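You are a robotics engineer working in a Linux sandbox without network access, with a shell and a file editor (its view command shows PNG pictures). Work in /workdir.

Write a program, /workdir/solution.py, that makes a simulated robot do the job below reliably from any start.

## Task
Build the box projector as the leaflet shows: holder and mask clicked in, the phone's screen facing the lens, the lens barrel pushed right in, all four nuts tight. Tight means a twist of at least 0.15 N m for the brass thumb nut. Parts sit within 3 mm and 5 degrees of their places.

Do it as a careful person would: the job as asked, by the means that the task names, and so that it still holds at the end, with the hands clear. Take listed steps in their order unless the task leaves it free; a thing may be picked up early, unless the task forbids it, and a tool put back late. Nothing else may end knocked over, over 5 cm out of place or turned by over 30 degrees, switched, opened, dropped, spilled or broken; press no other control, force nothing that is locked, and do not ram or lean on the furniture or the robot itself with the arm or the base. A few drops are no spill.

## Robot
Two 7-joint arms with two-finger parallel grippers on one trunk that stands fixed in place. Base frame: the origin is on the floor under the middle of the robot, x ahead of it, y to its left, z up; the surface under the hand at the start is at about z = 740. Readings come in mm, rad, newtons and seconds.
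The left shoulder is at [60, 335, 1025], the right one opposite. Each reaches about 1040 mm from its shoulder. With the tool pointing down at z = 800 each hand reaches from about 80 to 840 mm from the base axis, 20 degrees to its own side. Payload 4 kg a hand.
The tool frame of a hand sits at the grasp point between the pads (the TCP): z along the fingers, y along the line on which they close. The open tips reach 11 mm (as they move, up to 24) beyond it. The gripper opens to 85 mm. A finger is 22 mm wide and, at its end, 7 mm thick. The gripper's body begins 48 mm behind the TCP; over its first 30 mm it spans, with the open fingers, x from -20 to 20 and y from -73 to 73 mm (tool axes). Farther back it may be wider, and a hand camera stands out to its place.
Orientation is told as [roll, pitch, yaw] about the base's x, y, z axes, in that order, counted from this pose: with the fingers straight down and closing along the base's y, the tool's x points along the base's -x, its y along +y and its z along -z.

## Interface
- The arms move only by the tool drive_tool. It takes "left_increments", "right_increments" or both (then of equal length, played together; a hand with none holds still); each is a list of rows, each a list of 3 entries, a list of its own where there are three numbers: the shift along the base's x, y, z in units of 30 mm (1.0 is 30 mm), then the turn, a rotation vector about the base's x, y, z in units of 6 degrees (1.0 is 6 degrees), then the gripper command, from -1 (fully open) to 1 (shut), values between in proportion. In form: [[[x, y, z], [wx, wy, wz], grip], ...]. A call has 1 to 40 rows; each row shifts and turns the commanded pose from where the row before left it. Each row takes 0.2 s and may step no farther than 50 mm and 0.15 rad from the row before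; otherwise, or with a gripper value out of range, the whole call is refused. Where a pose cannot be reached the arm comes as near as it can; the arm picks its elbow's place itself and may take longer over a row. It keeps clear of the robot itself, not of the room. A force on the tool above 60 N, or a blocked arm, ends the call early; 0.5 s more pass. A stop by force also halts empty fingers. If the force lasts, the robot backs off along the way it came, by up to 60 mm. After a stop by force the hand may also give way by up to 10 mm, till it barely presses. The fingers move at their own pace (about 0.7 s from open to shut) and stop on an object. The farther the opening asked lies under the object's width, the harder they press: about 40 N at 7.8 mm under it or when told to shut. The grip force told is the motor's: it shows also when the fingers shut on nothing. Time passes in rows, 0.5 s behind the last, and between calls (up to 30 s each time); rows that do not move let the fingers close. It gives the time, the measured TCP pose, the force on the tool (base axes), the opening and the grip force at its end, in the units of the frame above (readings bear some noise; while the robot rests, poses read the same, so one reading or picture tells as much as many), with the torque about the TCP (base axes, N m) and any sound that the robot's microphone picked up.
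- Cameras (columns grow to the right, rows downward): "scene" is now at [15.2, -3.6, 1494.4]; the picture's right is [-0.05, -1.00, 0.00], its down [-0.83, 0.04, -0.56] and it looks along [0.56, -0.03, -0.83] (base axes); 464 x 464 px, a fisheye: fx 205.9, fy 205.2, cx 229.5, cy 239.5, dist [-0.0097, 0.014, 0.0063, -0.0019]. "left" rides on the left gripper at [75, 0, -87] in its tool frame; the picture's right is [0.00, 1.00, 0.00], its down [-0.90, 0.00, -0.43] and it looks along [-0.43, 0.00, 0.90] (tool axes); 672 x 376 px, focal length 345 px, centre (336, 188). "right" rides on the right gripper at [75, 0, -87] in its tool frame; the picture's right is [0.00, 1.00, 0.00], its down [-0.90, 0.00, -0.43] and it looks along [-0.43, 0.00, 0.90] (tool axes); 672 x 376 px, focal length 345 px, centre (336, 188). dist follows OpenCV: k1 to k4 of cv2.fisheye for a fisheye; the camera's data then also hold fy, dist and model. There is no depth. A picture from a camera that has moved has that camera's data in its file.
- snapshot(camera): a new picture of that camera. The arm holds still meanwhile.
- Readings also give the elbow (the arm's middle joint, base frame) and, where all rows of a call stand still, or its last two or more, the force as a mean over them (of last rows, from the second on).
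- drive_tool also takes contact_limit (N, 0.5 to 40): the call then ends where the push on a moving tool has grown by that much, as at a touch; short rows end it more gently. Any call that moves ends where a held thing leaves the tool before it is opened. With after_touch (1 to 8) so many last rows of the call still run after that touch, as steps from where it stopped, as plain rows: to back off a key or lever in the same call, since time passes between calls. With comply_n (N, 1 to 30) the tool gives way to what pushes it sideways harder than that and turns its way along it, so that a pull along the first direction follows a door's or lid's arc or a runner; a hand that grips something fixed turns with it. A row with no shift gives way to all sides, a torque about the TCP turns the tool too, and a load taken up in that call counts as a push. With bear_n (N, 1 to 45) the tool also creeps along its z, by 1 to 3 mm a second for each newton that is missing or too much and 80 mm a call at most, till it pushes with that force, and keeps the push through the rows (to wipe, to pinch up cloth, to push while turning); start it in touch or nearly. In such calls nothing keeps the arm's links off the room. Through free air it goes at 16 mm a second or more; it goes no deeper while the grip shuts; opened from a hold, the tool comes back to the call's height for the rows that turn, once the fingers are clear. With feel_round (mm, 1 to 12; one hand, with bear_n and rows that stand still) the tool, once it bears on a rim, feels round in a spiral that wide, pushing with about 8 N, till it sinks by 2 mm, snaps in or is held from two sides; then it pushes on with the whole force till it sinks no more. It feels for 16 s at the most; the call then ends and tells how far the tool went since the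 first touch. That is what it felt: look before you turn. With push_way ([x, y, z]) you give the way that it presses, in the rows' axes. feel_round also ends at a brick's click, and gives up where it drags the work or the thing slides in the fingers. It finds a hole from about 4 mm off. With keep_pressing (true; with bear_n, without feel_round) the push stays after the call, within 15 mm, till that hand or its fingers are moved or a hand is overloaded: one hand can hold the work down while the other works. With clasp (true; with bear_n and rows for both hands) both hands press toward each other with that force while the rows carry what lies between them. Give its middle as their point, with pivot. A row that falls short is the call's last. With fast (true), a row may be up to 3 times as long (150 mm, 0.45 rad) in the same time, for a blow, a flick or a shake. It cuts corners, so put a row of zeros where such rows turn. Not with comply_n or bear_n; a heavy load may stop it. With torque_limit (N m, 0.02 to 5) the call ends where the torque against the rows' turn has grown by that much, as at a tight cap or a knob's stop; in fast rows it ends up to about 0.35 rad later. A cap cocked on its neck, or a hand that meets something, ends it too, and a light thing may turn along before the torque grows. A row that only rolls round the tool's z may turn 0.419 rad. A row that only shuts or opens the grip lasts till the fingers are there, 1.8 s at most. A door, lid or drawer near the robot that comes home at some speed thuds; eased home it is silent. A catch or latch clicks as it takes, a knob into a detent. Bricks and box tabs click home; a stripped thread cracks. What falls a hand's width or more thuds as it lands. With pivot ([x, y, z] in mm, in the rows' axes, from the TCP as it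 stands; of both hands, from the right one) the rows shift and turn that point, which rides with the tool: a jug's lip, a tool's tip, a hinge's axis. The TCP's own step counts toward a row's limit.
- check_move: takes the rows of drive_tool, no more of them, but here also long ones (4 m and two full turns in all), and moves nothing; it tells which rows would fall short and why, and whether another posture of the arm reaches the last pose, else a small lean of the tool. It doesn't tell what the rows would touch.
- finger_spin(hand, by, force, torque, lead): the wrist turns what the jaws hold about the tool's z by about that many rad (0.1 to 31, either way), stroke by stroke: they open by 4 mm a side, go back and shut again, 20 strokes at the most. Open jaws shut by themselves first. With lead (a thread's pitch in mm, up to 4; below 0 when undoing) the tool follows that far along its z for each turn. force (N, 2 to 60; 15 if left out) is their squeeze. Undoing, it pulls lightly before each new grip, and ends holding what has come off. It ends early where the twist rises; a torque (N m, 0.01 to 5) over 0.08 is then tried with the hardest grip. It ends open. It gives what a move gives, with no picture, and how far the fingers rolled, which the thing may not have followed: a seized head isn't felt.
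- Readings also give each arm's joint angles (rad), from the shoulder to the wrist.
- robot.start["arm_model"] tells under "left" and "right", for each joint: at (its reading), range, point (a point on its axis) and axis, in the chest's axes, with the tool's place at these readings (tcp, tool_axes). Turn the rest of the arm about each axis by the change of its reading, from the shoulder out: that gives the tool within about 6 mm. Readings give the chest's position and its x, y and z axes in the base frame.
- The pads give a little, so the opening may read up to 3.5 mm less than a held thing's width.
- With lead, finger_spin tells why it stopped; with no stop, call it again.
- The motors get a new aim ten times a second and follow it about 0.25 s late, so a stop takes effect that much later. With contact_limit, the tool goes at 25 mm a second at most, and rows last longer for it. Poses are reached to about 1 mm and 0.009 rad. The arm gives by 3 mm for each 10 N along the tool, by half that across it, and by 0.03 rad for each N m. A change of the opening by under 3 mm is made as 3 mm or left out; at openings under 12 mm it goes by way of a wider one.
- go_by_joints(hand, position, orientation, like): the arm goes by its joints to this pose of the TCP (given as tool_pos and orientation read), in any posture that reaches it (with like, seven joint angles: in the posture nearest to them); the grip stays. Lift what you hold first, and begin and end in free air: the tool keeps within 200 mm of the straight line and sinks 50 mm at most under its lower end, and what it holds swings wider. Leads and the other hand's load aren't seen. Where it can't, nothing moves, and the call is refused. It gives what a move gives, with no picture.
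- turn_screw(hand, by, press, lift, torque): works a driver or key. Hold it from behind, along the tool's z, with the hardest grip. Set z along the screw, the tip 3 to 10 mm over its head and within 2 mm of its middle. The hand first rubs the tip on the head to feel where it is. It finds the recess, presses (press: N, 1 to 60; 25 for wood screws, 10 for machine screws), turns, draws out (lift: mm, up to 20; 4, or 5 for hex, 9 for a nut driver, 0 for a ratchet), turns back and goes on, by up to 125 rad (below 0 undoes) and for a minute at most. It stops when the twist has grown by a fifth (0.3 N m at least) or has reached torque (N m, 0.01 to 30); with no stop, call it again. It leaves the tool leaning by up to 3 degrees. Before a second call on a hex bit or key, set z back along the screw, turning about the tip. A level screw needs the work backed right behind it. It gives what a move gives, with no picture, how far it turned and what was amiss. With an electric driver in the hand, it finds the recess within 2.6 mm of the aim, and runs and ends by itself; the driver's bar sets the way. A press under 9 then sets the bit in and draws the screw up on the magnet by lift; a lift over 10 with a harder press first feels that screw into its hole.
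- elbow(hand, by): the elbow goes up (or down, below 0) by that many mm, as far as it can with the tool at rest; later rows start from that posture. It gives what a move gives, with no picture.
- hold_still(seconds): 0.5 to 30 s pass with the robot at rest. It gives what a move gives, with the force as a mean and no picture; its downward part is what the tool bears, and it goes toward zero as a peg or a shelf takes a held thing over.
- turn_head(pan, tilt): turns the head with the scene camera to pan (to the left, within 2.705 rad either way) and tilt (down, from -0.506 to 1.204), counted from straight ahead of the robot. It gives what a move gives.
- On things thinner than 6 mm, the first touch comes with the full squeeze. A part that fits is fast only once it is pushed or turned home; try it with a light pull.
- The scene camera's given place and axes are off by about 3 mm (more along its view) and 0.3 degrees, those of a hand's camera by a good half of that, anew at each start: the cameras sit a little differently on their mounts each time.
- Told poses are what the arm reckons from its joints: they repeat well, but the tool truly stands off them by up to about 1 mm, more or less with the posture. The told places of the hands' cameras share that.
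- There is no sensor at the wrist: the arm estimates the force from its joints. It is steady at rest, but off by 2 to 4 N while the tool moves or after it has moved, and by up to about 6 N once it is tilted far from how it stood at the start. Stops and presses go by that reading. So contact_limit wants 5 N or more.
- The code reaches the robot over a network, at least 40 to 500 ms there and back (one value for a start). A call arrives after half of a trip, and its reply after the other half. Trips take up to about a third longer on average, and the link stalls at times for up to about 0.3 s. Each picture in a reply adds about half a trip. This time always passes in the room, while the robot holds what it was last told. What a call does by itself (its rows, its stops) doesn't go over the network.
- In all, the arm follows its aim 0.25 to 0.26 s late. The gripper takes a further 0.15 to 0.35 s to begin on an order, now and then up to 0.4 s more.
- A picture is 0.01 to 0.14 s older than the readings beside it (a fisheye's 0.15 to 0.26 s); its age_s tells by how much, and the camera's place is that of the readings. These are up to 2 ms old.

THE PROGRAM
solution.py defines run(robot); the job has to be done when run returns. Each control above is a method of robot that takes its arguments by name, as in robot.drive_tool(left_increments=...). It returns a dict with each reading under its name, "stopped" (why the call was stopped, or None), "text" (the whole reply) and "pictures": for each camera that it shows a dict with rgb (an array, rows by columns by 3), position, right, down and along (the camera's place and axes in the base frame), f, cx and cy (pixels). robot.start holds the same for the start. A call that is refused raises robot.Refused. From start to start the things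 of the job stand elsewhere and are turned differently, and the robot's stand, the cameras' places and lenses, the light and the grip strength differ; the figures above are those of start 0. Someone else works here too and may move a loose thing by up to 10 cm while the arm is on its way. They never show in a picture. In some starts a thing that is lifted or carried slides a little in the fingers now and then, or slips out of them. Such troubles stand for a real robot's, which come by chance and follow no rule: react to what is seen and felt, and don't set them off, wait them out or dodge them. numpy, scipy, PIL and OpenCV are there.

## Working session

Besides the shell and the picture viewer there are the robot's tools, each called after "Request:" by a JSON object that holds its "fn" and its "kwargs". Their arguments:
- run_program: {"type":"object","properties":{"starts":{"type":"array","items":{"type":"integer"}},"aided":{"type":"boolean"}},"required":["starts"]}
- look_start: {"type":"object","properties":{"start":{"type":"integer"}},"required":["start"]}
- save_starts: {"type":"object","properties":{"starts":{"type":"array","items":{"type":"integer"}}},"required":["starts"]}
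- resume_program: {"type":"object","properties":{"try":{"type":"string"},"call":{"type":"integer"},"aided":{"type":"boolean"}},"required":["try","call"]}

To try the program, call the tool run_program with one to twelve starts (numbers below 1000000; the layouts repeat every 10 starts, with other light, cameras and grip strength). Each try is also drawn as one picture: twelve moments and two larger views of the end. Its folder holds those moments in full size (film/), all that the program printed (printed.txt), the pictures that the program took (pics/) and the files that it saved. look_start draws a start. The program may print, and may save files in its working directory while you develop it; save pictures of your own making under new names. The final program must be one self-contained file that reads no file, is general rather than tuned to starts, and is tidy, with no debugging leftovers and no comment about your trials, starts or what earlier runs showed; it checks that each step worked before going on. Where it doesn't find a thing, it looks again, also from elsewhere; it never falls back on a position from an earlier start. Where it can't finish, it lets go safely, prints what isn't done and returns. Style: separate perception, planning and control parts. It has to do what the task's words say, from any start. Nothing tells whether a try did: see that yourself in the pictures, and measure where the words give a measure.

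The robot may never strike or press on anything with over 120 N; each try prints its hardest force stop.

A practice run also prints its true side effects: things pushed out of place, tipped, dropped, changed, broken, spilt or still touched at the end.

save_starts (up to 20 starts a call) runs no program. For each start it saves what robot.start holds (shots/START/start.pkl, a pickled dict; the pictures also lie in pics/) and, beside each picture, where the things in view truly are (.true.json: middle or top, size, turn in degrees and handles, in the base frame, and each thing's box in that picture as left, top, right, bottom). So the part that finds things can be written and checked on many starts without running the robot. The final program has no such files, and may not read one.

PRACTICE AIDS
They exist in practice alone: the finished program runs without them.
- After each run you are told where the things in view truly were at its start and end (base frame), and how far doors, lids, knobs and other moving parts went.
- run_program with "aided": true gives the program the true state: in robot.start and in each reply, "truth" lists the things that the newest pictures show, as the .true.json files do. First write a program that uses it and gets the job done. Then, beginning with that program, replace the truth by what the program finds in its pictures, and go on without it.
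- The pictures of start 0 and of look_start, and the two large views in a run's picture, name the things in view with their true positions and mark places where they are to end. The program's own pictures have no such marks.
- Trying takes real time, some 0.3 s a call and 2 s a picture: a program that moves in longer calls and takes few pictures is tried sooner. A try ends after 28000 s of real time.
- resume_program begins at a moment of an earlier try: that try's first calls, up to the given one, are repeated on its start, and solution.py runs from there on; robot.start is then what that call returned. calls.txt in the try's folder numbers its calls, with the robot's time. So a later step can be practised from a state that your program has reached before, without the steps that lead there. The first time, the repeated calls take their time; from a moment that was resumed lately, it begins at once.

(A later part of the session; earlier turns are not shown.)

```bash
cd /workdir/dev; for s in 120 121 122 123; do echo == $s; ./lg 018 $s | grep 'finge' | sed 's/{[^}]*}//; s/ q \[[^]]*\]//' | cut -c1-330; ./lg 018 $s | tail -1; done
```

```text
== 120
[695 1670 1631 223] . finge l  [628.9, -41.8, 876.5] F [-1.2, -0.8, 1.5] T [0.1, -0.12, 0.14] o 37.1 ['fingers rolled: 15.882', 'strokes: 6']
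[700 1747 1774 223] . finge l  [628.3, -41.8, 872.7] F [-2.3, 0.2, 0.3] T [0.03, -0.2, 0.1] o 37.1 ['fingers rolled: 15.708', 'strokes: 6']
[705 1778 1826 224] . finge l  [629.4, -41.7, 872.7] F [-1.8, 0.0, 0.0] T [0.03, -0.18, 0.12] o 36.3 ['fingers rolled: 2.356', 'strokes: 3', 'stopped: the twist at the wrist rose to the torque asked for']
[710 1853 1940 224] . finge l  [628.3, -43.1, 872.1] F [-1.9, 1.0, -0.5] T [-0.23, -0.24, 0.01] o 37.4 ['fingers rolled: 5.986', 'strokes: 7', 'stopped: the twist at the wrist rose to the torque asked for']
[746 1986 2090 227] . finge l  [629.3, 153.7, 875.7] F [-1.4, 0.5, 0.1] T [-0.03, -0.13, 0.19] o 37.1 ['fingers rolled: 15.882', 'strokes: 6']
[751 2062 2210 227] . finge l  [629.2, 154.0, 871.2] F [-0.4, -0.6, 1.1] T [0.19, -0.04, 0.14] o 37.1 ['fingers rolled: 15.708', 'strokes: 6']
[756 2093 2251 228] . finge l  [629.1, 154.0, 872.1] F [-0.4, 0.1, 0.7] T [0.02, 0.03, 0.06] o 36.3 ['fingers rolled: 2.356', 'strokes: 3', 'stopped: the twist at the wrist rose to the torque asked for']
[761 2124 2292 228] . finge l  [629.0, 153.8, 872.3] F [-1.3, 0.2, 0.6] T [-0.11, -0.16, 0.09] o 36.3 ['fingers rolled: 1.745', 'strokes: 3', 'stopped: the twist at the wrist rose to the torque asked for']
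[779 2156 2310 229] TROUBLE the nut is not in the fingers
[832 2329 2461 234] . finge l  [488.3, -42.7, 876.4] F [0.4, -0.4, 0.8] T [-0.03, 0.06, 0.09] o 37.1 ['fingers rolled: 15.184', 'strokes: 6']
[837 2406 2564 234] . finge l  [488.5, -42.6, 873.5] F [0.7, 0.5, -0.5] T [-0.03, 0.13, 0.15] o 37.1 ['fingers rolled: 15.533', 'strokes: 6']
[842 2471 2650 234] . finge l  [488.0, -42.6, 870.8] F [0.7, -0.9, 0.6] T [0.11, 0.09, 0.13] o 37.4 ['fingers rolled: 5.76', 'strokes: 7']
[847 2552 2775 234] . finge l  [488.8, -42.2, 865.9] F [-0.1, -1.4, 0.1] T [0.17, -0.05, 0.16] o 37.1 ['fingers rolled: 6.807', 'strokes: 8', 'stopped: the twist at the wrist rose to the torque asked for']
[852 2619 2878 235] . finge l  [488.1, -46.1, 872.9] F [-0.1, -0.5, 0.3] T [0.17, -0.02, 0.17] o 37.4 ['fingers rolled: 6.807', 'strokes: 8']
[857 2635 2900 235] . finge l  [488.5, -45.9, 872.0] F [-1.1, -0.8, 0.4] T [0.17, -0.07, 0.15] o 37.4 ['fingers rolled: 0.035', 'strokes: 2', 'stopped: the twist at the wrist rose to the torque asked for']
[915 2820 3089 244] . finge l  [488.0, 150.1, 875.8] F [-1.3, -0.8, -0.4] T [0.22, -0.21, 0.16] o 37.1 ['fingers rolled: 15.359', 'strokes: 6']
[920 2897 3204 244] . finge l  [487.4, 150.2, 872.1] F [-1.1, -0.5, 0.2] T [0.13, -0.21, 0.12] o 37.1 ['fingers rolled: 15.708', 'strokes: 6']
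[925 2938 3262 245] . finge l  [487.8, 149.8, 871.6] F [-0.8, 0.0, -1.2] T [0.11, -0.13, 0.07] o 36.3 ['fingers rolled: 3.368', 'strokes: 4', 'stopped: the twist at the wrist rose to the torque asked for']
[930 2985 3343 245] . finge l  [487.4, 151.5, 872.7] F [-0.2, -1.5, -0.9] T [0.31, -0.02, 0.06] o 36.3 ['fingers rolled: 6.161', 'strokes: 5', 'stopped: the twist at the wrist rose to the torque asked for']
[941 3007 3363 246] END real 3362.8467841148376
== 121
[616 1145 1144 156] TROUBLE the nut is not in the fingers
[662 1292 1325 168] . finge l  [680.0, 56.8, 873.3] F [0.9, 0.9, 0.2] T [-0.06, 0.09, 0.02] o 37.5 ['fingers rolled: 15.708', 'strokes: 6']
[667 1354 1430 169] . finge l  [679.3, 57.1, 873.1] F [0.5, -0.3, 0.7] T [0.07, 0.02, 0.19] o 37.5 ['fingers rolled: 12.566', 'strokes: 5']
[672 1396 1491 169] . finge l  [680.1, 58.1, 872.3] F [0.9, 1.0, -0.1] T [-0.21, 0.05, 0.14] o 37.5 ['fingers rolled: 5.445', 'strokes: 4', 'stopped: the twist at the wrist rose to the torque asked for']
[677 1415 1515 169] . finge l  [680.2, 57.9, 871.9] F [1.9, -0.2, -0.1] T [0.01, 0.14, -0.12] o 36.9 ['fingers rolled: 1.03', 'strokes: 2', 'stopped: the twist at the wrist rose to the torque asked for']
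[714 1535 1630 175] . finge l  [680.8, 254.0, 873.8] F [2.0, -0.4, -0.4] T [0.02, 0.27, 0.07] o 38.1 ['fingers rolled: 15.882', 'strokes: 6']
[719 1610 1718 175] . finge l  [681.0, 254.2, 870.9] F [1.2, 0.7, -0.1] T [-0.12, 0.12, 0.18] o 38.1 ['fingers rolled: 15.708', 'strokes: 6']
[724 1648 1765 175] . finge l  [680.3, 253.9, 872.9] F [1.4, 0.7, -0.3] T [-0.03, 0.33, 0.02] o 37.5 ['fingers rolled: 3.176', 'strokes: 4', 'stopped: the twist at the wrist rose to the torque asked for']
[729 1681 1809 176] . finge l  [679.8, 254.0, 871.4] F [1.0, 0.4, -1.0] T [-0.21, 0.2, 0.0] o 37.5 ['fingers rolled: 3.089', 'strokes: 4', 'stopped: the twist at the wrist rose to the torque asked for']
[768 1807 1932 179] . finge l  [540.4, 56.9, 873.5] F [0.5, 0.3, -0.3] T [0.17, -0.07, -0.04] o 37.5 ['fingers rolled: 15.184', 'strokes: 6']
[773 1873 2010 179] . finge l  [539.7, 57.8, 874.0] F [2.1, 0.2, -0.2] T [-0.17, 0.32, -0.04] o 37.5 ['fingers rolled: 9.425', 'strokes: 7']
[778 1935 2101 179] . finge l  [539.7, 58.2, 870.8] F [1.6, 0.9, 0.3] T [-0.08, 0.24, 0.08] o 37.5 ['fingers rolled: 8.378', 'strokes: 6']
[783 1978 2164 180] . finge l  [540.0, 57.9, 872.3] F [1.1, 1.3, 0.0] T [-0.29, 0.01, 0.15] o 36.3 ['fingers rolled: 2.566', 'strokes: 5', 'stopped: the twist at the wrist rose to the torque asked for']
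[788 1994 2188 180] . finge l  [540.1, 57.8, 872.2] F [1.1, 1.1, 0.3] T [0.11, 0.17, -0.05] o 37.5 ['fingers rolled: 0.384', 'strokes: 2', 'stopped: the twist at the wrist rose to the torque asked for']
[827 2113 2308 182] . finge l  [540.6, 253.6, 874.9] F [1.5, 0.6, 0.5] T [0.13, 0.27, -0.04] o 37.5 ['fingers rolled: 16.057', 'strokes: 6']
[832 2188 2402 182] . finge l  [540.1, 254.0, 870.9] F [1.7, 1.3, -0.1] T [-0.12, 0.17, -0.16] o 37.2 ['fingers rolled: 15.708', 'strokes: 6']
[837 2216 2438 182] . finge l  [541.0, 255.0, 871.6] F [1.3, 0.1, -0.6] T [-0.06, 0.21, 0.12] o 36.3 ['fingers rolled: 2.496', 'strokes: 3', 'stopped: the twist at the wrist rose to the torque asked for']
[842 2245 2477 182] . finge l  [540.5, 253.5, 872.1] F [1.4, 0.7, -0.1] T [-0.2, 0.04, 0.16] o 37.5 ['fingers rolled: 1.536', 'strokes: 3', 'stopped: the twist at the wrist rose to the torque asked for']
[853 2262 2489 183] END real 2488.842432498932
== 122
[606 1310 1251 137] . finge r  [630.2, -144.1, 875.6] F [-1.6, 1.3, -0.9] T [-0.3, -0.31, 0.11] o 36.5 ['fingers rolled: 16.93', 'strokes: 6']
[611 1373 1368 137] . finge r  [630.4, -144.0, 872.8] F [-0.4, 0.4, -1.0] T [-0.02, -0.21, 0.08] o 36.5 ['fingers rolled: 12.566', 'strokes: 5']
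[616 1416 1436 137] . finge r  [631.8, -144.8, 871.8] F [-0.5, -0.1, 0.9] T [-0.08, -0.13, 0.2] o 36.5 ['fingers rolled: 4.712', 'strokes: 4', 'stopped: the twist at the wrist rose to the torque asked for']
[621 1432 1455 138] . finge r  [630.8, -144.5, 872.2] F [-0.1, 0.9, 0.5] T [-0.19, -0.08, 0.06] o 36.5 ['fingers rolled: 0.035', 'strokes: 2', 'stopped: the twist at the wrist rose to the torque asked for']
[658 1558 1585 143] . finge l  [630.5, 51.7, 874.7] F [-1.8, -0.6, -0.8] T [0.25, -0.4, -0.2] o 37.1 ['fingers rolled: 15.882', 'strokes: 6']
[663 1622 1666 143] . finge l  [630.5, 52.0, 874.9] F [-3.1, 0.8, -1.9] T [-0.12, -0.53, -0.03] o 37.1 ['fingers rolled: 12.566', 'strokes: 5']
[668 1666 1725 143] . finge l  [630.4, 51.6, 873.0] F [-2.3, -1.3, -0.2] T [0.25, -0.59, 0.02] o 36.5 ['fingers rolled: 5.62', 'strokes: 4', 'stopped: the twist at the wrist rose to the torque asked for']
[673 1682 1747 144] . finge l  [630.3, 51.9, 872.4] F [-2.5, -1.0, 0.4] T [-0.04, -0.49, -0.1] o 36.5 ['fingers rolled: 0.035', 'strokes: 2', 'stopped: the twist at the wrist rose to the torque asked for']
[713 1806 1875 148] . finge l  [489.1, -143.8, 875.3] F [-2.8, 0.1, -1.6] T [0.01, -0.63, 0.02] o 37.8 ['fingers rolled: 13.614', 'strokes: 5']
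[718 1882 1971 149] . finge l  [489.9, -143.8, 873.3] F [-3.3, -1.5, -1.8] T [0.15, -0.63, -0.15] o 37.8 ['fingers rolled: 15.708', 'strokes: 6']
[723 1925 2025 149] . finge l  [489.4, -142.6, 872.0] F [-3.2, -1.4, -0.7] T [0.43, -0.64, -0.14] o 37.1 ['fingers rolled: 4.712', 'strokes: 4', 'stopped: the twist at the wrist rose to the torque asked for']
[728 1940 2046 149] . finge l  [489.3, -144.3, 871.9] F [-4.2, 0.7, -1.3] T [-0.03, -0.83, -0.06] o 36.5 ['fingers rolled: 0.0', 'strokes: 2', 'stopped: the twist at the wrist rose to the torque asked for']
[768 2068 2205 152] . finge l  [490.5, 52.0, 875.8] F [-2.4, 1.0, -0.2] T [-0.17, -0.49, -0.16] o 37.1 ['fingers rolled: 15.184', 'strokes: 6']
[773 2144 2298 152] . finge l  [489.7, 52.0, 872.3] F [-2.6, -1.4, -2.0] T [0.41, -0.38, -0.18] o 36.5 ['fingers rolled: 15.533', 'strokes: 6']
[778 2186 2348 153] . finge l  [489.5, 52.1, 871.1] F [-3.0, -1.0, -2.5] T [0.26, -0.45, -0.49] o 36.5 ['fingers rolled: 3.822', 'strokes: 4', 'stopped: the twist at the wrist rose to the torque asked for']
[783 2202 2367 153] . finge l  [489.5, 52.2, 872.1] F [-4.0, -1.9, -1.9] T [0.37, -0.77, -0.11] o 36.5 ['fingers rolled: 0.017', 'strokes: 2', 'stopped: the twist at the wrist rose to the torque asked for']
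[793 2220 2378 153] END real 2378.4046556949615
== 123
[590 1244 1246 132] . finge l  [679.0, 6.9, 877.4] F [0.0, 1.4, -0.7] T [-0.32, -0.04, -0.11] o 37.2 ['fingers rolled: 15.533', 'strokes: 6']
[595 1307 1349 133] . finge l  [678.6, 7.5, 875.0] F [1.2, 1.1, -0.2] T [-0.47, 0.1, -0.14] o 37.2 ['fingers rolled: 12.566', 'strokes: 5']
[600 1352 1418 133] . finge l  [678.4, 6.6, 873.2] F [-0.2, 0.2, -1.7] T [-0.17, -0.11, -0.1] o 36.4 ['fingers rolled: 5.62', 'strokes: 4', 'stopped: the twist at the wrist rose to the torque asked for']
[605 1372 1443 133] . finge l  [678.3, 7.0, 873.9] F [-1.1, 0.6, -0.4] T [-0.34, -0.3, -0.11] o 37.6 ['fingers rolled: 1.03', 'strokes: 2', 'stopped: the twist at the wrist rose to the torque asked for']
[643 1497 1562 140] . finge l  [678.9, 203.3, 877.9] F [-0.7, 0.8, -0.4] T [-0.49, -0.15, -0.23] o 37.6 ['fingers rolled: 15.882', 'strokes: 6']
[648 1573 1648 140] . finge l  [678.7, 203.3, 873.5] F [0.1, 1.0, -1.0] T [-0.36, -0.05, -0.2] o 37.6 ['fingers rolled: 15.708', 'strokes: 6']
[653 1603 1684 140] . finge l  [678.6, 203.6, 874.4] F [0.1, 0.7, -0.9] T [-0.39, -0.16, -0.16] o 37.6 ['fingers rolled: 2.496', 'strokes: 3', 'stopped: the twist at the wrist rose to the torque asked for']
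[658 1641 1730 140] . finge l  [678.5, 203.7, 873.3] F [0.6, 2.5, -1.0] T [-0.5, -0.02, -0.05] o 37.6 ['fingers rolled: 1.536', 'strokes: 4', 'stopped: the twist at the wrist rose to the torque asked for']
[697 1766 1855 145] . finge l  [538.3, 7.6, 877.6] F [1.3, 1.6, -1.5] T [-0.36, 0.0, -0.37] o 38.0 ['fingers rolled: 15.01', 'strokes: 6']
[702 1847 1950 145] . finge l  [538.6, 7.5, 873.7] F [0.3, 0.3, -0.5] T [-0.37, -0.04, -0.19] o 37.6 ['fingers rolled: 15.533', 'strokes: 6']
[707 1887 2002 145] . finge l  [538.8, 7.3, 874.1] F [1.2, 0.6, -1.9] T [-0.44, 0.33, -0.19] o 37.6 ['fingers rolled: 3.543', 'strokes: 4', 'stopped: the twist at the wrist rose to the torque asked for']
[712 1938 2077 146] . finge l  [538.4, 7.9, 873.8] F [-0.5, 0.6, -0.4] T [-0.3, -0.08, -0.24] o 37.6 ['fingers rolled: 5.184', 'strokes: 6', 'stopped: the twist at the wrist rose to the torque asked for']
[749 2060 2236 148] . finge l  [538.8, 202.8, 878.3] F [1.3, 0.8, -0.1] T [-0.32, 0.11, -0.12] o 37.2 ['fingers rolled: 15.184', 'strokes: 6']
[754 2137 2332 148] . finge l  [538.2, 203.4, 873.0] F [1.6, 1.1, -0.5] T [-0.22, 0.25, -0.18] o 37.2 ['fingers rolled: 15.533', 'strokes: 6']
[759 2184 2393 149] . finge l  [538.6, 203.5, 872.3] F [-0.1, 1.4, -0.4] T [-0.39, -0.07, -0.18] o 36.4 ['fingers rolled: 3.368', 'strokes: 5', 'stopped: the twist at the wrist rose to the torque asked for']
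[764 2200 2414 149] . finge l  [538.3, 203.9, 873.4] F [0.4, 0.8, -0.3] T [-0.24, 0.05, -0.2] o 36.4 ['fingers rolled: 0.017', 'strokes: 2', 'stopped: the twist at the wrist rose to the torque asked for']
[775 2218 2424 149] END real 2424.315740585327
```

```bash
cd /workdir/dev; for s in 121 122 123; do echo == $s; ./lg 018 $s | grep -v '] \. ' | grep 'TROUBLE\|RETRY\|REFUSED\|HOME\|skipped\|gone\|detected\|rack' | cut -c1-170 | sed 's/np.float64//g'; done; ./lg 018 121 | grep -B7 -A9 TROUBLE | grep -v 'climbed\|fits' | sed 's/ q \[[^]]*\]//' | cut -c1-200
```

```text
== 121
[34 88 46 3] view skipped [-0. -4.56 191.61] out of reach
[65 136 73 5] rack phone [(0.8), (0.29)] 1209 [-0.02 -0.07 0.06 0.71 -0. 0.]
[65 136 73 6] rack mask [(0.81), (0.81)] 744 [-0.03 0.23 0.02 0.33 -0. 0.04]
[65 136 74 6] rack blue panel [(0.96), (0.96)] 441 [-0.16 0.2 -0.01 0.34 -0. -0.07]
[65 136 74 7] rack blue panel [(0.68), (0.68)] 382 [-0.02 0.1 -0.03 0.39 0. -0.07]
[65 136 75 8] rack lens panel [(0.84), (0.84)] 775 [-0.03 0.06 -0.15 -0.02 -0. -0.02]
[65 136 76 8] rack plain red panel [(0.77), (0.77)] 312 [-0.01 0.07 -0.03 -0.02 0.01 -0.03]
[65 136 77 9] rack lens barrel [(0.76), (0.3)] 1652 [-0.14 0.04 -0.24 0.07 -0. -0.06]
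[65 136 89 19] detected lid [-388.77 66.58 -0.02] [-0. -0. 1.] q 0.79 1515
[65 136 124 36] detected holder [-30.89 156.04 4.48] [-0. 0. 1.] q 0.89 2373
[65 136 158 54] detected nut [-167.82 97.89 -4.96] [-0. -0. 1.] q 0.88 667
[65 136 158 54] detected nut [-191.83 -15.97 -4.86] [0. 0. 1.] q 0.87 1041
[65 136 158 54] detected nut [-177.91 34.04 -5.02] [-0. 0. 1.] q 0.86 1117
[65 136 158 54] detected nut [-177.99 -114.84 -13.97] [-0. -0. 1.] q 0.83 664
[65 136 174 61] detected post [-242.87 14.02 28.21] [-0. 0.01 -1.] q 0.81 1240
[65 136 191 69] detected post [-450.44 -147.7 18.07] [-0. 0. 1.] q 0.81 438
[65 136 191 69] detected post [-412.34 -58.72 27.81] [-0. -0. -1.] q 0.79 544
[65 136 191 69] detected post [-330.16 -113.26 18.88] [0.01 0. 1.] q 0.76 671
[94 217 243 72] HOME holder [0.12 0.23 0.12 0.01 -0.21 -0.02] q 0.98 419 
[129 286 295 77] HOME phone [-0.26 0.09 0.32 0.05 0.17 -0.14] q 0.87 379 
[165 353 347 82] HOME mask [-0.05 0.04 0.24 0.17 0.17 -0.09] q 0.90 590 
[204 429 425 86] HOME post [0.22 -0.34 -0.09 0.03 0.14 -0.07] q 0.92 312 
[244 503 502 90] HOME post [0.01 0.19 -0.27 -0.09 -0.04 -0.38] q 0.77 267 
[284 579 588 93] HOME post [-0.26 -0.11 -0.04 0.07 0.18 0.12] q 0.87 297 
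[324 652 673 97] HOME post [0.14 0.13 0.25 -0.02 -0.23 0.17] q 0.84 296 
[363 709 727 103] HOME blue panel [-0. 0.11 -0.13 -0.33 -0.09 0.21] q 0.75 204 
[377 734 743 104] TROUBLE the arm was stopped on its way: stopped (right hand): the held thing left the tool; the commanded pose is now the measured one
[395 769 763 106] rack blue panel [(0.04), (0.04)] 931 [0.24 -0.15 -0.15 0.06 -0. 0.13]
[395 769 763 107] rack blue panel [(0.0), (0.0)] 540 [0.19 -0.79 -0.01 -0.33 -0.01 0.03]
[395 769 773 117] detected blue panel [286.03 109.57 25.26] [0. -0. -1.] q 0.86 875
[428 829 825 122] RETRY
[447 853 861 124] HOME blue panel [-0. 0.77 -0.02 -0.19 -0.16 0.1] q 0.85 228 
[486 913 926 129] HOME lens panel [-0.26 -0.6 -0.51 -0.4 0.15 0.03] q 0.84 264 
[525 982 993 133] HOME plain red panel [-0.18 0. -0.03 -0.21 -0.24 -0.33] q 0.84 156 
[564 1045 1045 138] HOME lens barrel [-0.19 0.37 -0.49 0. -0.15 -0.07] q 0.90 253 
[602 1118 1122 151] HOME lid [-0.14 -0.28 -0.19 -0.16 0.17 -0.2] q 0.65 452 
[616 1145 1144 156] TROUBLE the nut is not in the fingers
[634 1177 1165 161] detected nut [-178.59 33.98 -5.27] [0. -0. 1.] q 0.90 409
[684 1420 1519 170] HOME nut [0.24 -0.01 0.03 0.2 -0.11 0.] q 0.85 163 
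[736 1686 1813 176] HOME nut [0.27 -0.24 -0.55 -0.06 0.18 0.] q 0.85 163 
[795 1999 2192 180] HOME nut [0.04 0.16 -0.48 0.14 -0.1 0.] q 0.87 164 
[849 2250 2482 183] HOME nut [0.03 -0.34 -0.23 0.17 0.15 0.] q 0.91 163 
== 122
[66 174 91 7] rack phone [(0.84), (0.27)] 1186 [-0.04 0.17 0.02 0.59 0. -0.1]
[66 174 92 7] rack mask [(0.8), (0.8)] 752 [0.07 -0.34 0.07 -0.04 -0. -0.01]
[66 174 93 8] rack blue panel [(0.96), (0.96)] 433 [-0.03 -0.09 -0.03 0.06 0.01 -0.1]
[66 174 95 9] rack blue panel [(0.81), (0.81)] 379 [0.06 0.01 -0.02 0.01 0.01 -0.11]
[66 174 96 10] rack lens panel [(0.83), (0.83)] 766 [0.14 -0.42 -0.16 -0.19 0.01 0.14]
[66 174 98 10] rack plain red panel [(0.79), (0.79)] 306 [0.04 -0.08 0.01 0.12 0.01 -0.06]
[66 174 100 11] rack lens barrel [(0.8), (0.34)] 1696 [-0.1 -0.11 -0.22 0.05 0. -0.27]
[66 174 122 22] detected lid [-322.07 102.19 -0.49] [0. -0. 1.] q 0.85 2020
[66 174 151 36] detected holder [-75.07 150.16 4.13] [0. 0. 1.] q 0.90 2307
[66 174 179 52] detected nut [-168.17 98.12 -5.55] [-0. 0. 1.] q 0.94 660
[66 174 179 52] detected nut [-168.05 42.12 -5.47] [-0. -0. 1.] q 0.93 1208
[66 174 179 52] detected nut [-167.98 -13.93 -5.34] [-0. 0. 1.] q 0.92 1244
[66 174 198 63] detected nut [-159.71 -201.82 -14.78] [-0. -0. 1.] q 0.89 357
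[66 174 205 70] detected post [-181.68 -153.71 -11.66] [0. -1. -0.] q 0.86 991
[66 174 212 77] detected post [-365.24 -115.96 18.1] [0. -0. -1.] q 0.80 647
[66 174 212 77] detected post [-295.51 -137.32 18.18] [0. 0. 1.] q 0.75 597
[66 174 212 77] detected post [-410.72 -141.89 18.7] [-0.01 0.01 1.] q 0.72 483
[95 267 270 81] HOME holder [0.14 0.24 0.05 -0.05 -0.3 -0.02] q 0.94 419 
[131 335 322 85] HOME phone [-0.03 0.25 0.46 0. 0.22 -0.08] q 0.96 348 
[162 405 371 88] HOME mask [0. -0.09 -0.09 0.02 0.01 -0.19] q 0.84 495 
[201 483 442 92] HOME post [-0.41 0.02 -0.21 -0.07 -0.01 -0.41] q 0.77 300 
[241 556 504 95] HOME post [0.44 0.05 -0.1 -0.16 -0.16 0.21] q 0.92 267 
[281 641 596 99] HOME post [-0.56 0.27 -0.19 0.04 0.15 -0.63] q 0.97 295 
[343 765 706 104] HOME post [0.39 0.31 -0.17 0.03 -0.09 -0.11] q 0.93 299 
[382 833 772 110] HOME blue panel [-0. -0.09 -0.33 -0.17 0.06 -0.37] q 0.78 228 
[422 902 832 114] HOME blue panel [-0. 0.18 0.02 0.11 -0.02 0.29] q 0.80 228 
[462 977 901 119] HOME lens panel [-0.32 -0.26 0.24 -0.02 -0.1 -0.18] q 0.84 263 
[500 1053 968 123] HOME plain red panel [-0.15 0. 0.08 0.18 -0.43 -0.23] q 0.96 156 
[539 1127 1029 128] HOME lens barrel [-0.21 -0.45 -0.68 0. -0.15 0.22] q 0.83 253 
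[576 1189 1080 131] HOME lid [0.51 0.36 -0.36 0.27 -0.13 -0.18] q 0.77 441 
[628 1438 1460 138] HOME nut [-0.15 -0.08 -0.43 -0.14 0.1 0.] q 0.89 162 
[680 1688 1752 144] HOME nut [0.02 0.11 -0.24 -0.16 0.04 0.] q 0.86 162 
[735 1946 2051 149] HOME nut [-0.48 0.32 -0.42 0.06 0.28 0.] q 0.88 163 
[790 2208 2373 153] HOME nut [0.16 -0.08 -0. 0.2 0.18 0.] q 0.87 164 
== 123
[33 93 48 3] view skipped [-0. -4.56 191.61] out of reach
[64 148 78 6] rack phone [(0.68), (0.22)] 1351 [0.01 0.03 -0.01 0.6 0.01 0.05]
[64 148 78 6] rack mask [(0.75), (0.75)] 732 [-0.02 0.6 -0.03 0.22 -0.01 0.05]
[64 148 79 7] rack blue panel [(0.93), (0.93)] 453 [0.03 0.34 -0.07 0.06 -0.02 0.01]
[64 148 79 7] rack blue panel [(0.69), (0.69)] 378 [-0.08 0.25 0. 0.18 0. -0.1]
[64 148 80 8] rack lens panel [(0.82), (0.82)] 761 [-0.09 0.45 -0.16 -0.03 -0.01 -0.08]
[64 148 81 9] rack plain red panel [(0.75), (0.75)] 303 [-0.09 0.44 -0. -0.1 -0.01 -0.15]
[64 148 82 9] rack lens barrel [(0.69), (0.27)] 1649 [-0.19 0.19 -0.27 -0.01 -0. 0.09]
[64 148 101 20] detected lid [-399.59 103.58 0.18] [-0. -0. 1.] q 0.82 1404
[64 148 127 33] detected holder [-74.93 149.85 4.36] [-0. 0. 1.] q 0.86 2102
[64 148 155 47] detected nut [-229.76 63.83 -5.04] [-0. -0. 1.] q 0.90 869
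[64 148 155 47] detected nut [-167.93 41.91 -5.35] [-0. 0. 1.] q 0.84 1147
[64 148 155 47] detected nut [-177.91 -19.07 -5.34] [-0. -0. 1.] q 0.81 1150
[64 148 173 56] detected nut [-195.82 -183.85 -14.54] [-0. -0. 1.] q 0.76 306
[64 148 195 66] detected post [-411.75 -60.65 26.63] [-0. 0. 1.] q 0.84 557
[64 148 195 66] detected post [-65.59 -222.48 18.54] [-0. -0. 1.] q 0.75 728
[64 148 195 66] detected post [-317.22 -129.84 18.71] [0. 0. -1.] q 0.71 603
[64 148 195 66] detected post [-396.75 -119.87 18.73] [0. 0.01 -1.] q 0.71 564
[97 242 258 70] HOME holder [0.07 0.16 0.01 -0.17 -0.01 0.02] q 0.92 433 
[132 318 317 74] HOME phone [-0.17 0.13 0.52 -0.06 0.36 0.12] q 0.79 401 
[165 395 373 79] HOME mask [0.26 -0.3 -0.19 -0.04 -0.25 0.02] q 0.73 476 
[205 481 461 83] HOME post [-0.32 -0.19 -0.24 -0.34 0.01 0.23] q 0.85 307 
[245 552 528 87] HOME post [0.36 0.09 -0.05 -0.02 -0.15 0.01] q 0.78 266 
[287 637 622 90] HOME post [-0.5 0.24 -0.21 0.11 0.21 0.32] q 0.90 294 
[329 712 699 94] HOME post [0.42 0.36 0.08 -0.04 -0.17 0.51] q 0.81 294 
[368 777 763 100] HOME blue panel [0. -0.5 -0.29 -0.03 -0.11 0.] q 0.77 222 
[407 841 822 105] HOME blue panel [-0. 0.34 -0.24 0. 0.01 0.47] q 0.88 226 
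[446 909 887 109] HOME lens panel [-0.31 -0.4 0.25 -0.16 0. -0.17] q 0.86 261 
[485 987 963 114] HOME plain red panel [-0.26 -0. -0.06 -0.05 -0.43 0.01] q 0.85 156 
[524 1057 1026 118] HOME lens barrel [0.52 0.8 -0.63 0. -0.26 0.05] q 0.81 255 
[560 1124 1084 125] HOME lid [0.26 0.04 -0.05 0.4 0.08 0.25] q 0.71 449 
[612 1377 1448 134] HOME nut [-0.23 0.13 -0.25 0.13 0.12 0.] q 0.75 163 
[665 1647 1735 141] HOME nut [0.16 -0.24 -0.44 -0.04 0.19 0.] q 0.83 164 
[719 1944 2084 146] HOME nut [-0.19 0.53 -0.52 0.22 0.03 0.] q 0.86 163 
[771 2206 2419 149] HOME nut [-0.1 0.22 -0.27 -0.03 0.07 0.] q 0.84 163 
[372 726 736 104] . look r v109
[372 726 736 104] approach blue panel [0.22 0.05 -0.06 -0.5 -0. 0.16] q 0.65 272 
[373 728 737 104] . drive r {'contact_limit': 8.0} [784.1, -164.8, 827.0] F [0.8, -0.2, 0.9] T [-0.14, 0.14, 0.16] o 27.9 
[374 729 738 104] . drive r [783.8, -164.8, 826.9] F [1.1, -0.1, 0.6] T [-0.07, 0.11, 0.17] o 3.9 
[375 731 740 104] . drive r {'contact_limit': 20} [784.9, -165.3, 849.9] F [-0.2, -1.5, -1.9] T [0.16, 0.09, -0.07] o 3.9 
[376 733 742 104] . drive r [736.4, -176.9, 951.9] F [1.7, 0.7, -0.8] T [-0.11, 0.25, 0.05] o 3.9 
[377 734 743 104] . go_by r dq 0.62 [704.2, -77.8, 945.1] F [0.2, 1.4, -0.4] T [-0.12, -0.01, 0.05] o 0.0 ['heard: thud', 'stopped (right hand): the held thing left the tool; the commanded pose is now
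[377 734 743 104] TROUBLE the arm was stopped on its way: stopped (right hand): the held thing left the tool; the commanded pose is now the measured one
[379 737 745 104] . drive r [706.5, -84.0, 944.7] F [1.2, 0.6, 1.0] T [-0.33, 0.25, 0.09] o 27.9 
[380 739 746 104] . drive r [706.5, -83.9, 944.7] F [1.3, 0.7, 0.9] T [-0.34, 0.27, 0.1] o 85.2 
[381 746 749 104] . go_by r dq 0.06 [572.0, -88.8, 1001.2] F [0.2, -0.1, 1.4] T [-0.06, 0.1, 0.04] o 85.2 
[383 747 750 104] . look r v110
[384 750 751 104] . go_by r dq 0.02 [571.9, -269.4, 1000.8] F [0.7, 1.6, 0.6] T [-0.26, 0.49, 0.03] o 85.2 
[386 751 752 105] . look r v111
[387 753 753 105] . go_by r dq 0.04 [671.8, -268.8, 1000.9] F [0.0, 0.7, 1.8] T [-0.37, 0.15, 0.12] o 85.2 
[389 754 754 105] . look r v112
[390 756 755 105] . go_by r dq 0.05 [671.8, -88.8, 1000.3] F [1.2, -1.3, 2.6] T [-0.03, 0.36, 0.3] o 85.2 
--
[610 1138 1136 156] . drive l {'contact_limit': 10} [644.1, 334.3, 807.3] F [2.2, 1.2, 0.4] T [-0.31, 0.14, 0.15] o 40.5 
[612 1139 1137 156] . look l v180
[612 1139 1137 156] approach nut [-0.62 -0.17 -1.77 0.01 0.13 -0.] q 0.85 162 
[613 1141 1138 156] . drive l {'contact_limit': 8.0} [644.6, 334.6, 778.4] F [2.1, 0.5, 0.6] T [-0.1, 0.26, 0.08] o 40.5 
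[614 1142 1140 156] . drive l [644.6, 334.7, 778.3] F [2.2, 0.4, 0.6] T [-0.1, 0.27, 0.07] o 24.3 
[615 1144 1143 156] . drive l {'contact_limit': 20} [645.2, 334.9, 802.5] F [1.1, 0.5, -1.6] T [-0.26, 0.13, -0.03] o 24.3 
[616 1145 1144 156] . drive l [644.9, 334.4, 904.7] F [1.6, 0.3, -0.4] T [-0.04, 0.27, -0.08] o 0.0 ['heard: thud', 'stopped in row 5 (left hand): the held thing left the tool; the commanded pose is n
[616 1145 1144 156] TROUBLE the nut is not in the fingers
[618 1148 1146 156] . drive l [645.0, 334.3, 904.7] F [1.7, 0.2, -0.5] T [-0.03, 0.26, -0.1] o 39.9 
[619 1150 1146 156] . drive l [645.0, 334.3, 904.7] F [1.5, 0.2, -0.4] T [-0.05, 0.25, -0.08] o 84.9 
[620 1154 1148 156] . go_by l dq 0.05 [544.6, 424.6, 1000.3] F [2.6, 1.7, -2.6] T [-0.27, 0.1, -0.05] o 84.9 
[622 1155 1149 156] . look l v181
[623 1158 1151 156] . go_by l dq 0.01 [546.3, 244.3, 1001.2] F [1.0, 2.0, -2.3] T [-0.22, 0.0, -0.05] o 84.9 
[625 1160 1152 156] . look l v182
[626 1161 1152 156] . go_by l dq 0.03 [645.9, 245.1, 1000.4] F [1.9, 1.1, -2.1] T [-0.38, 0.15, -0.11] o 84.9 
[628 1163 1153 156] . look l v183
[629 1165 1155 156] . go_by l dq 0.05 [644.9, 425.4, 1000.5] F [2.2, 0.4, -1.4] T [-0.15, -0.08, 0.11] o 84.9 
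```

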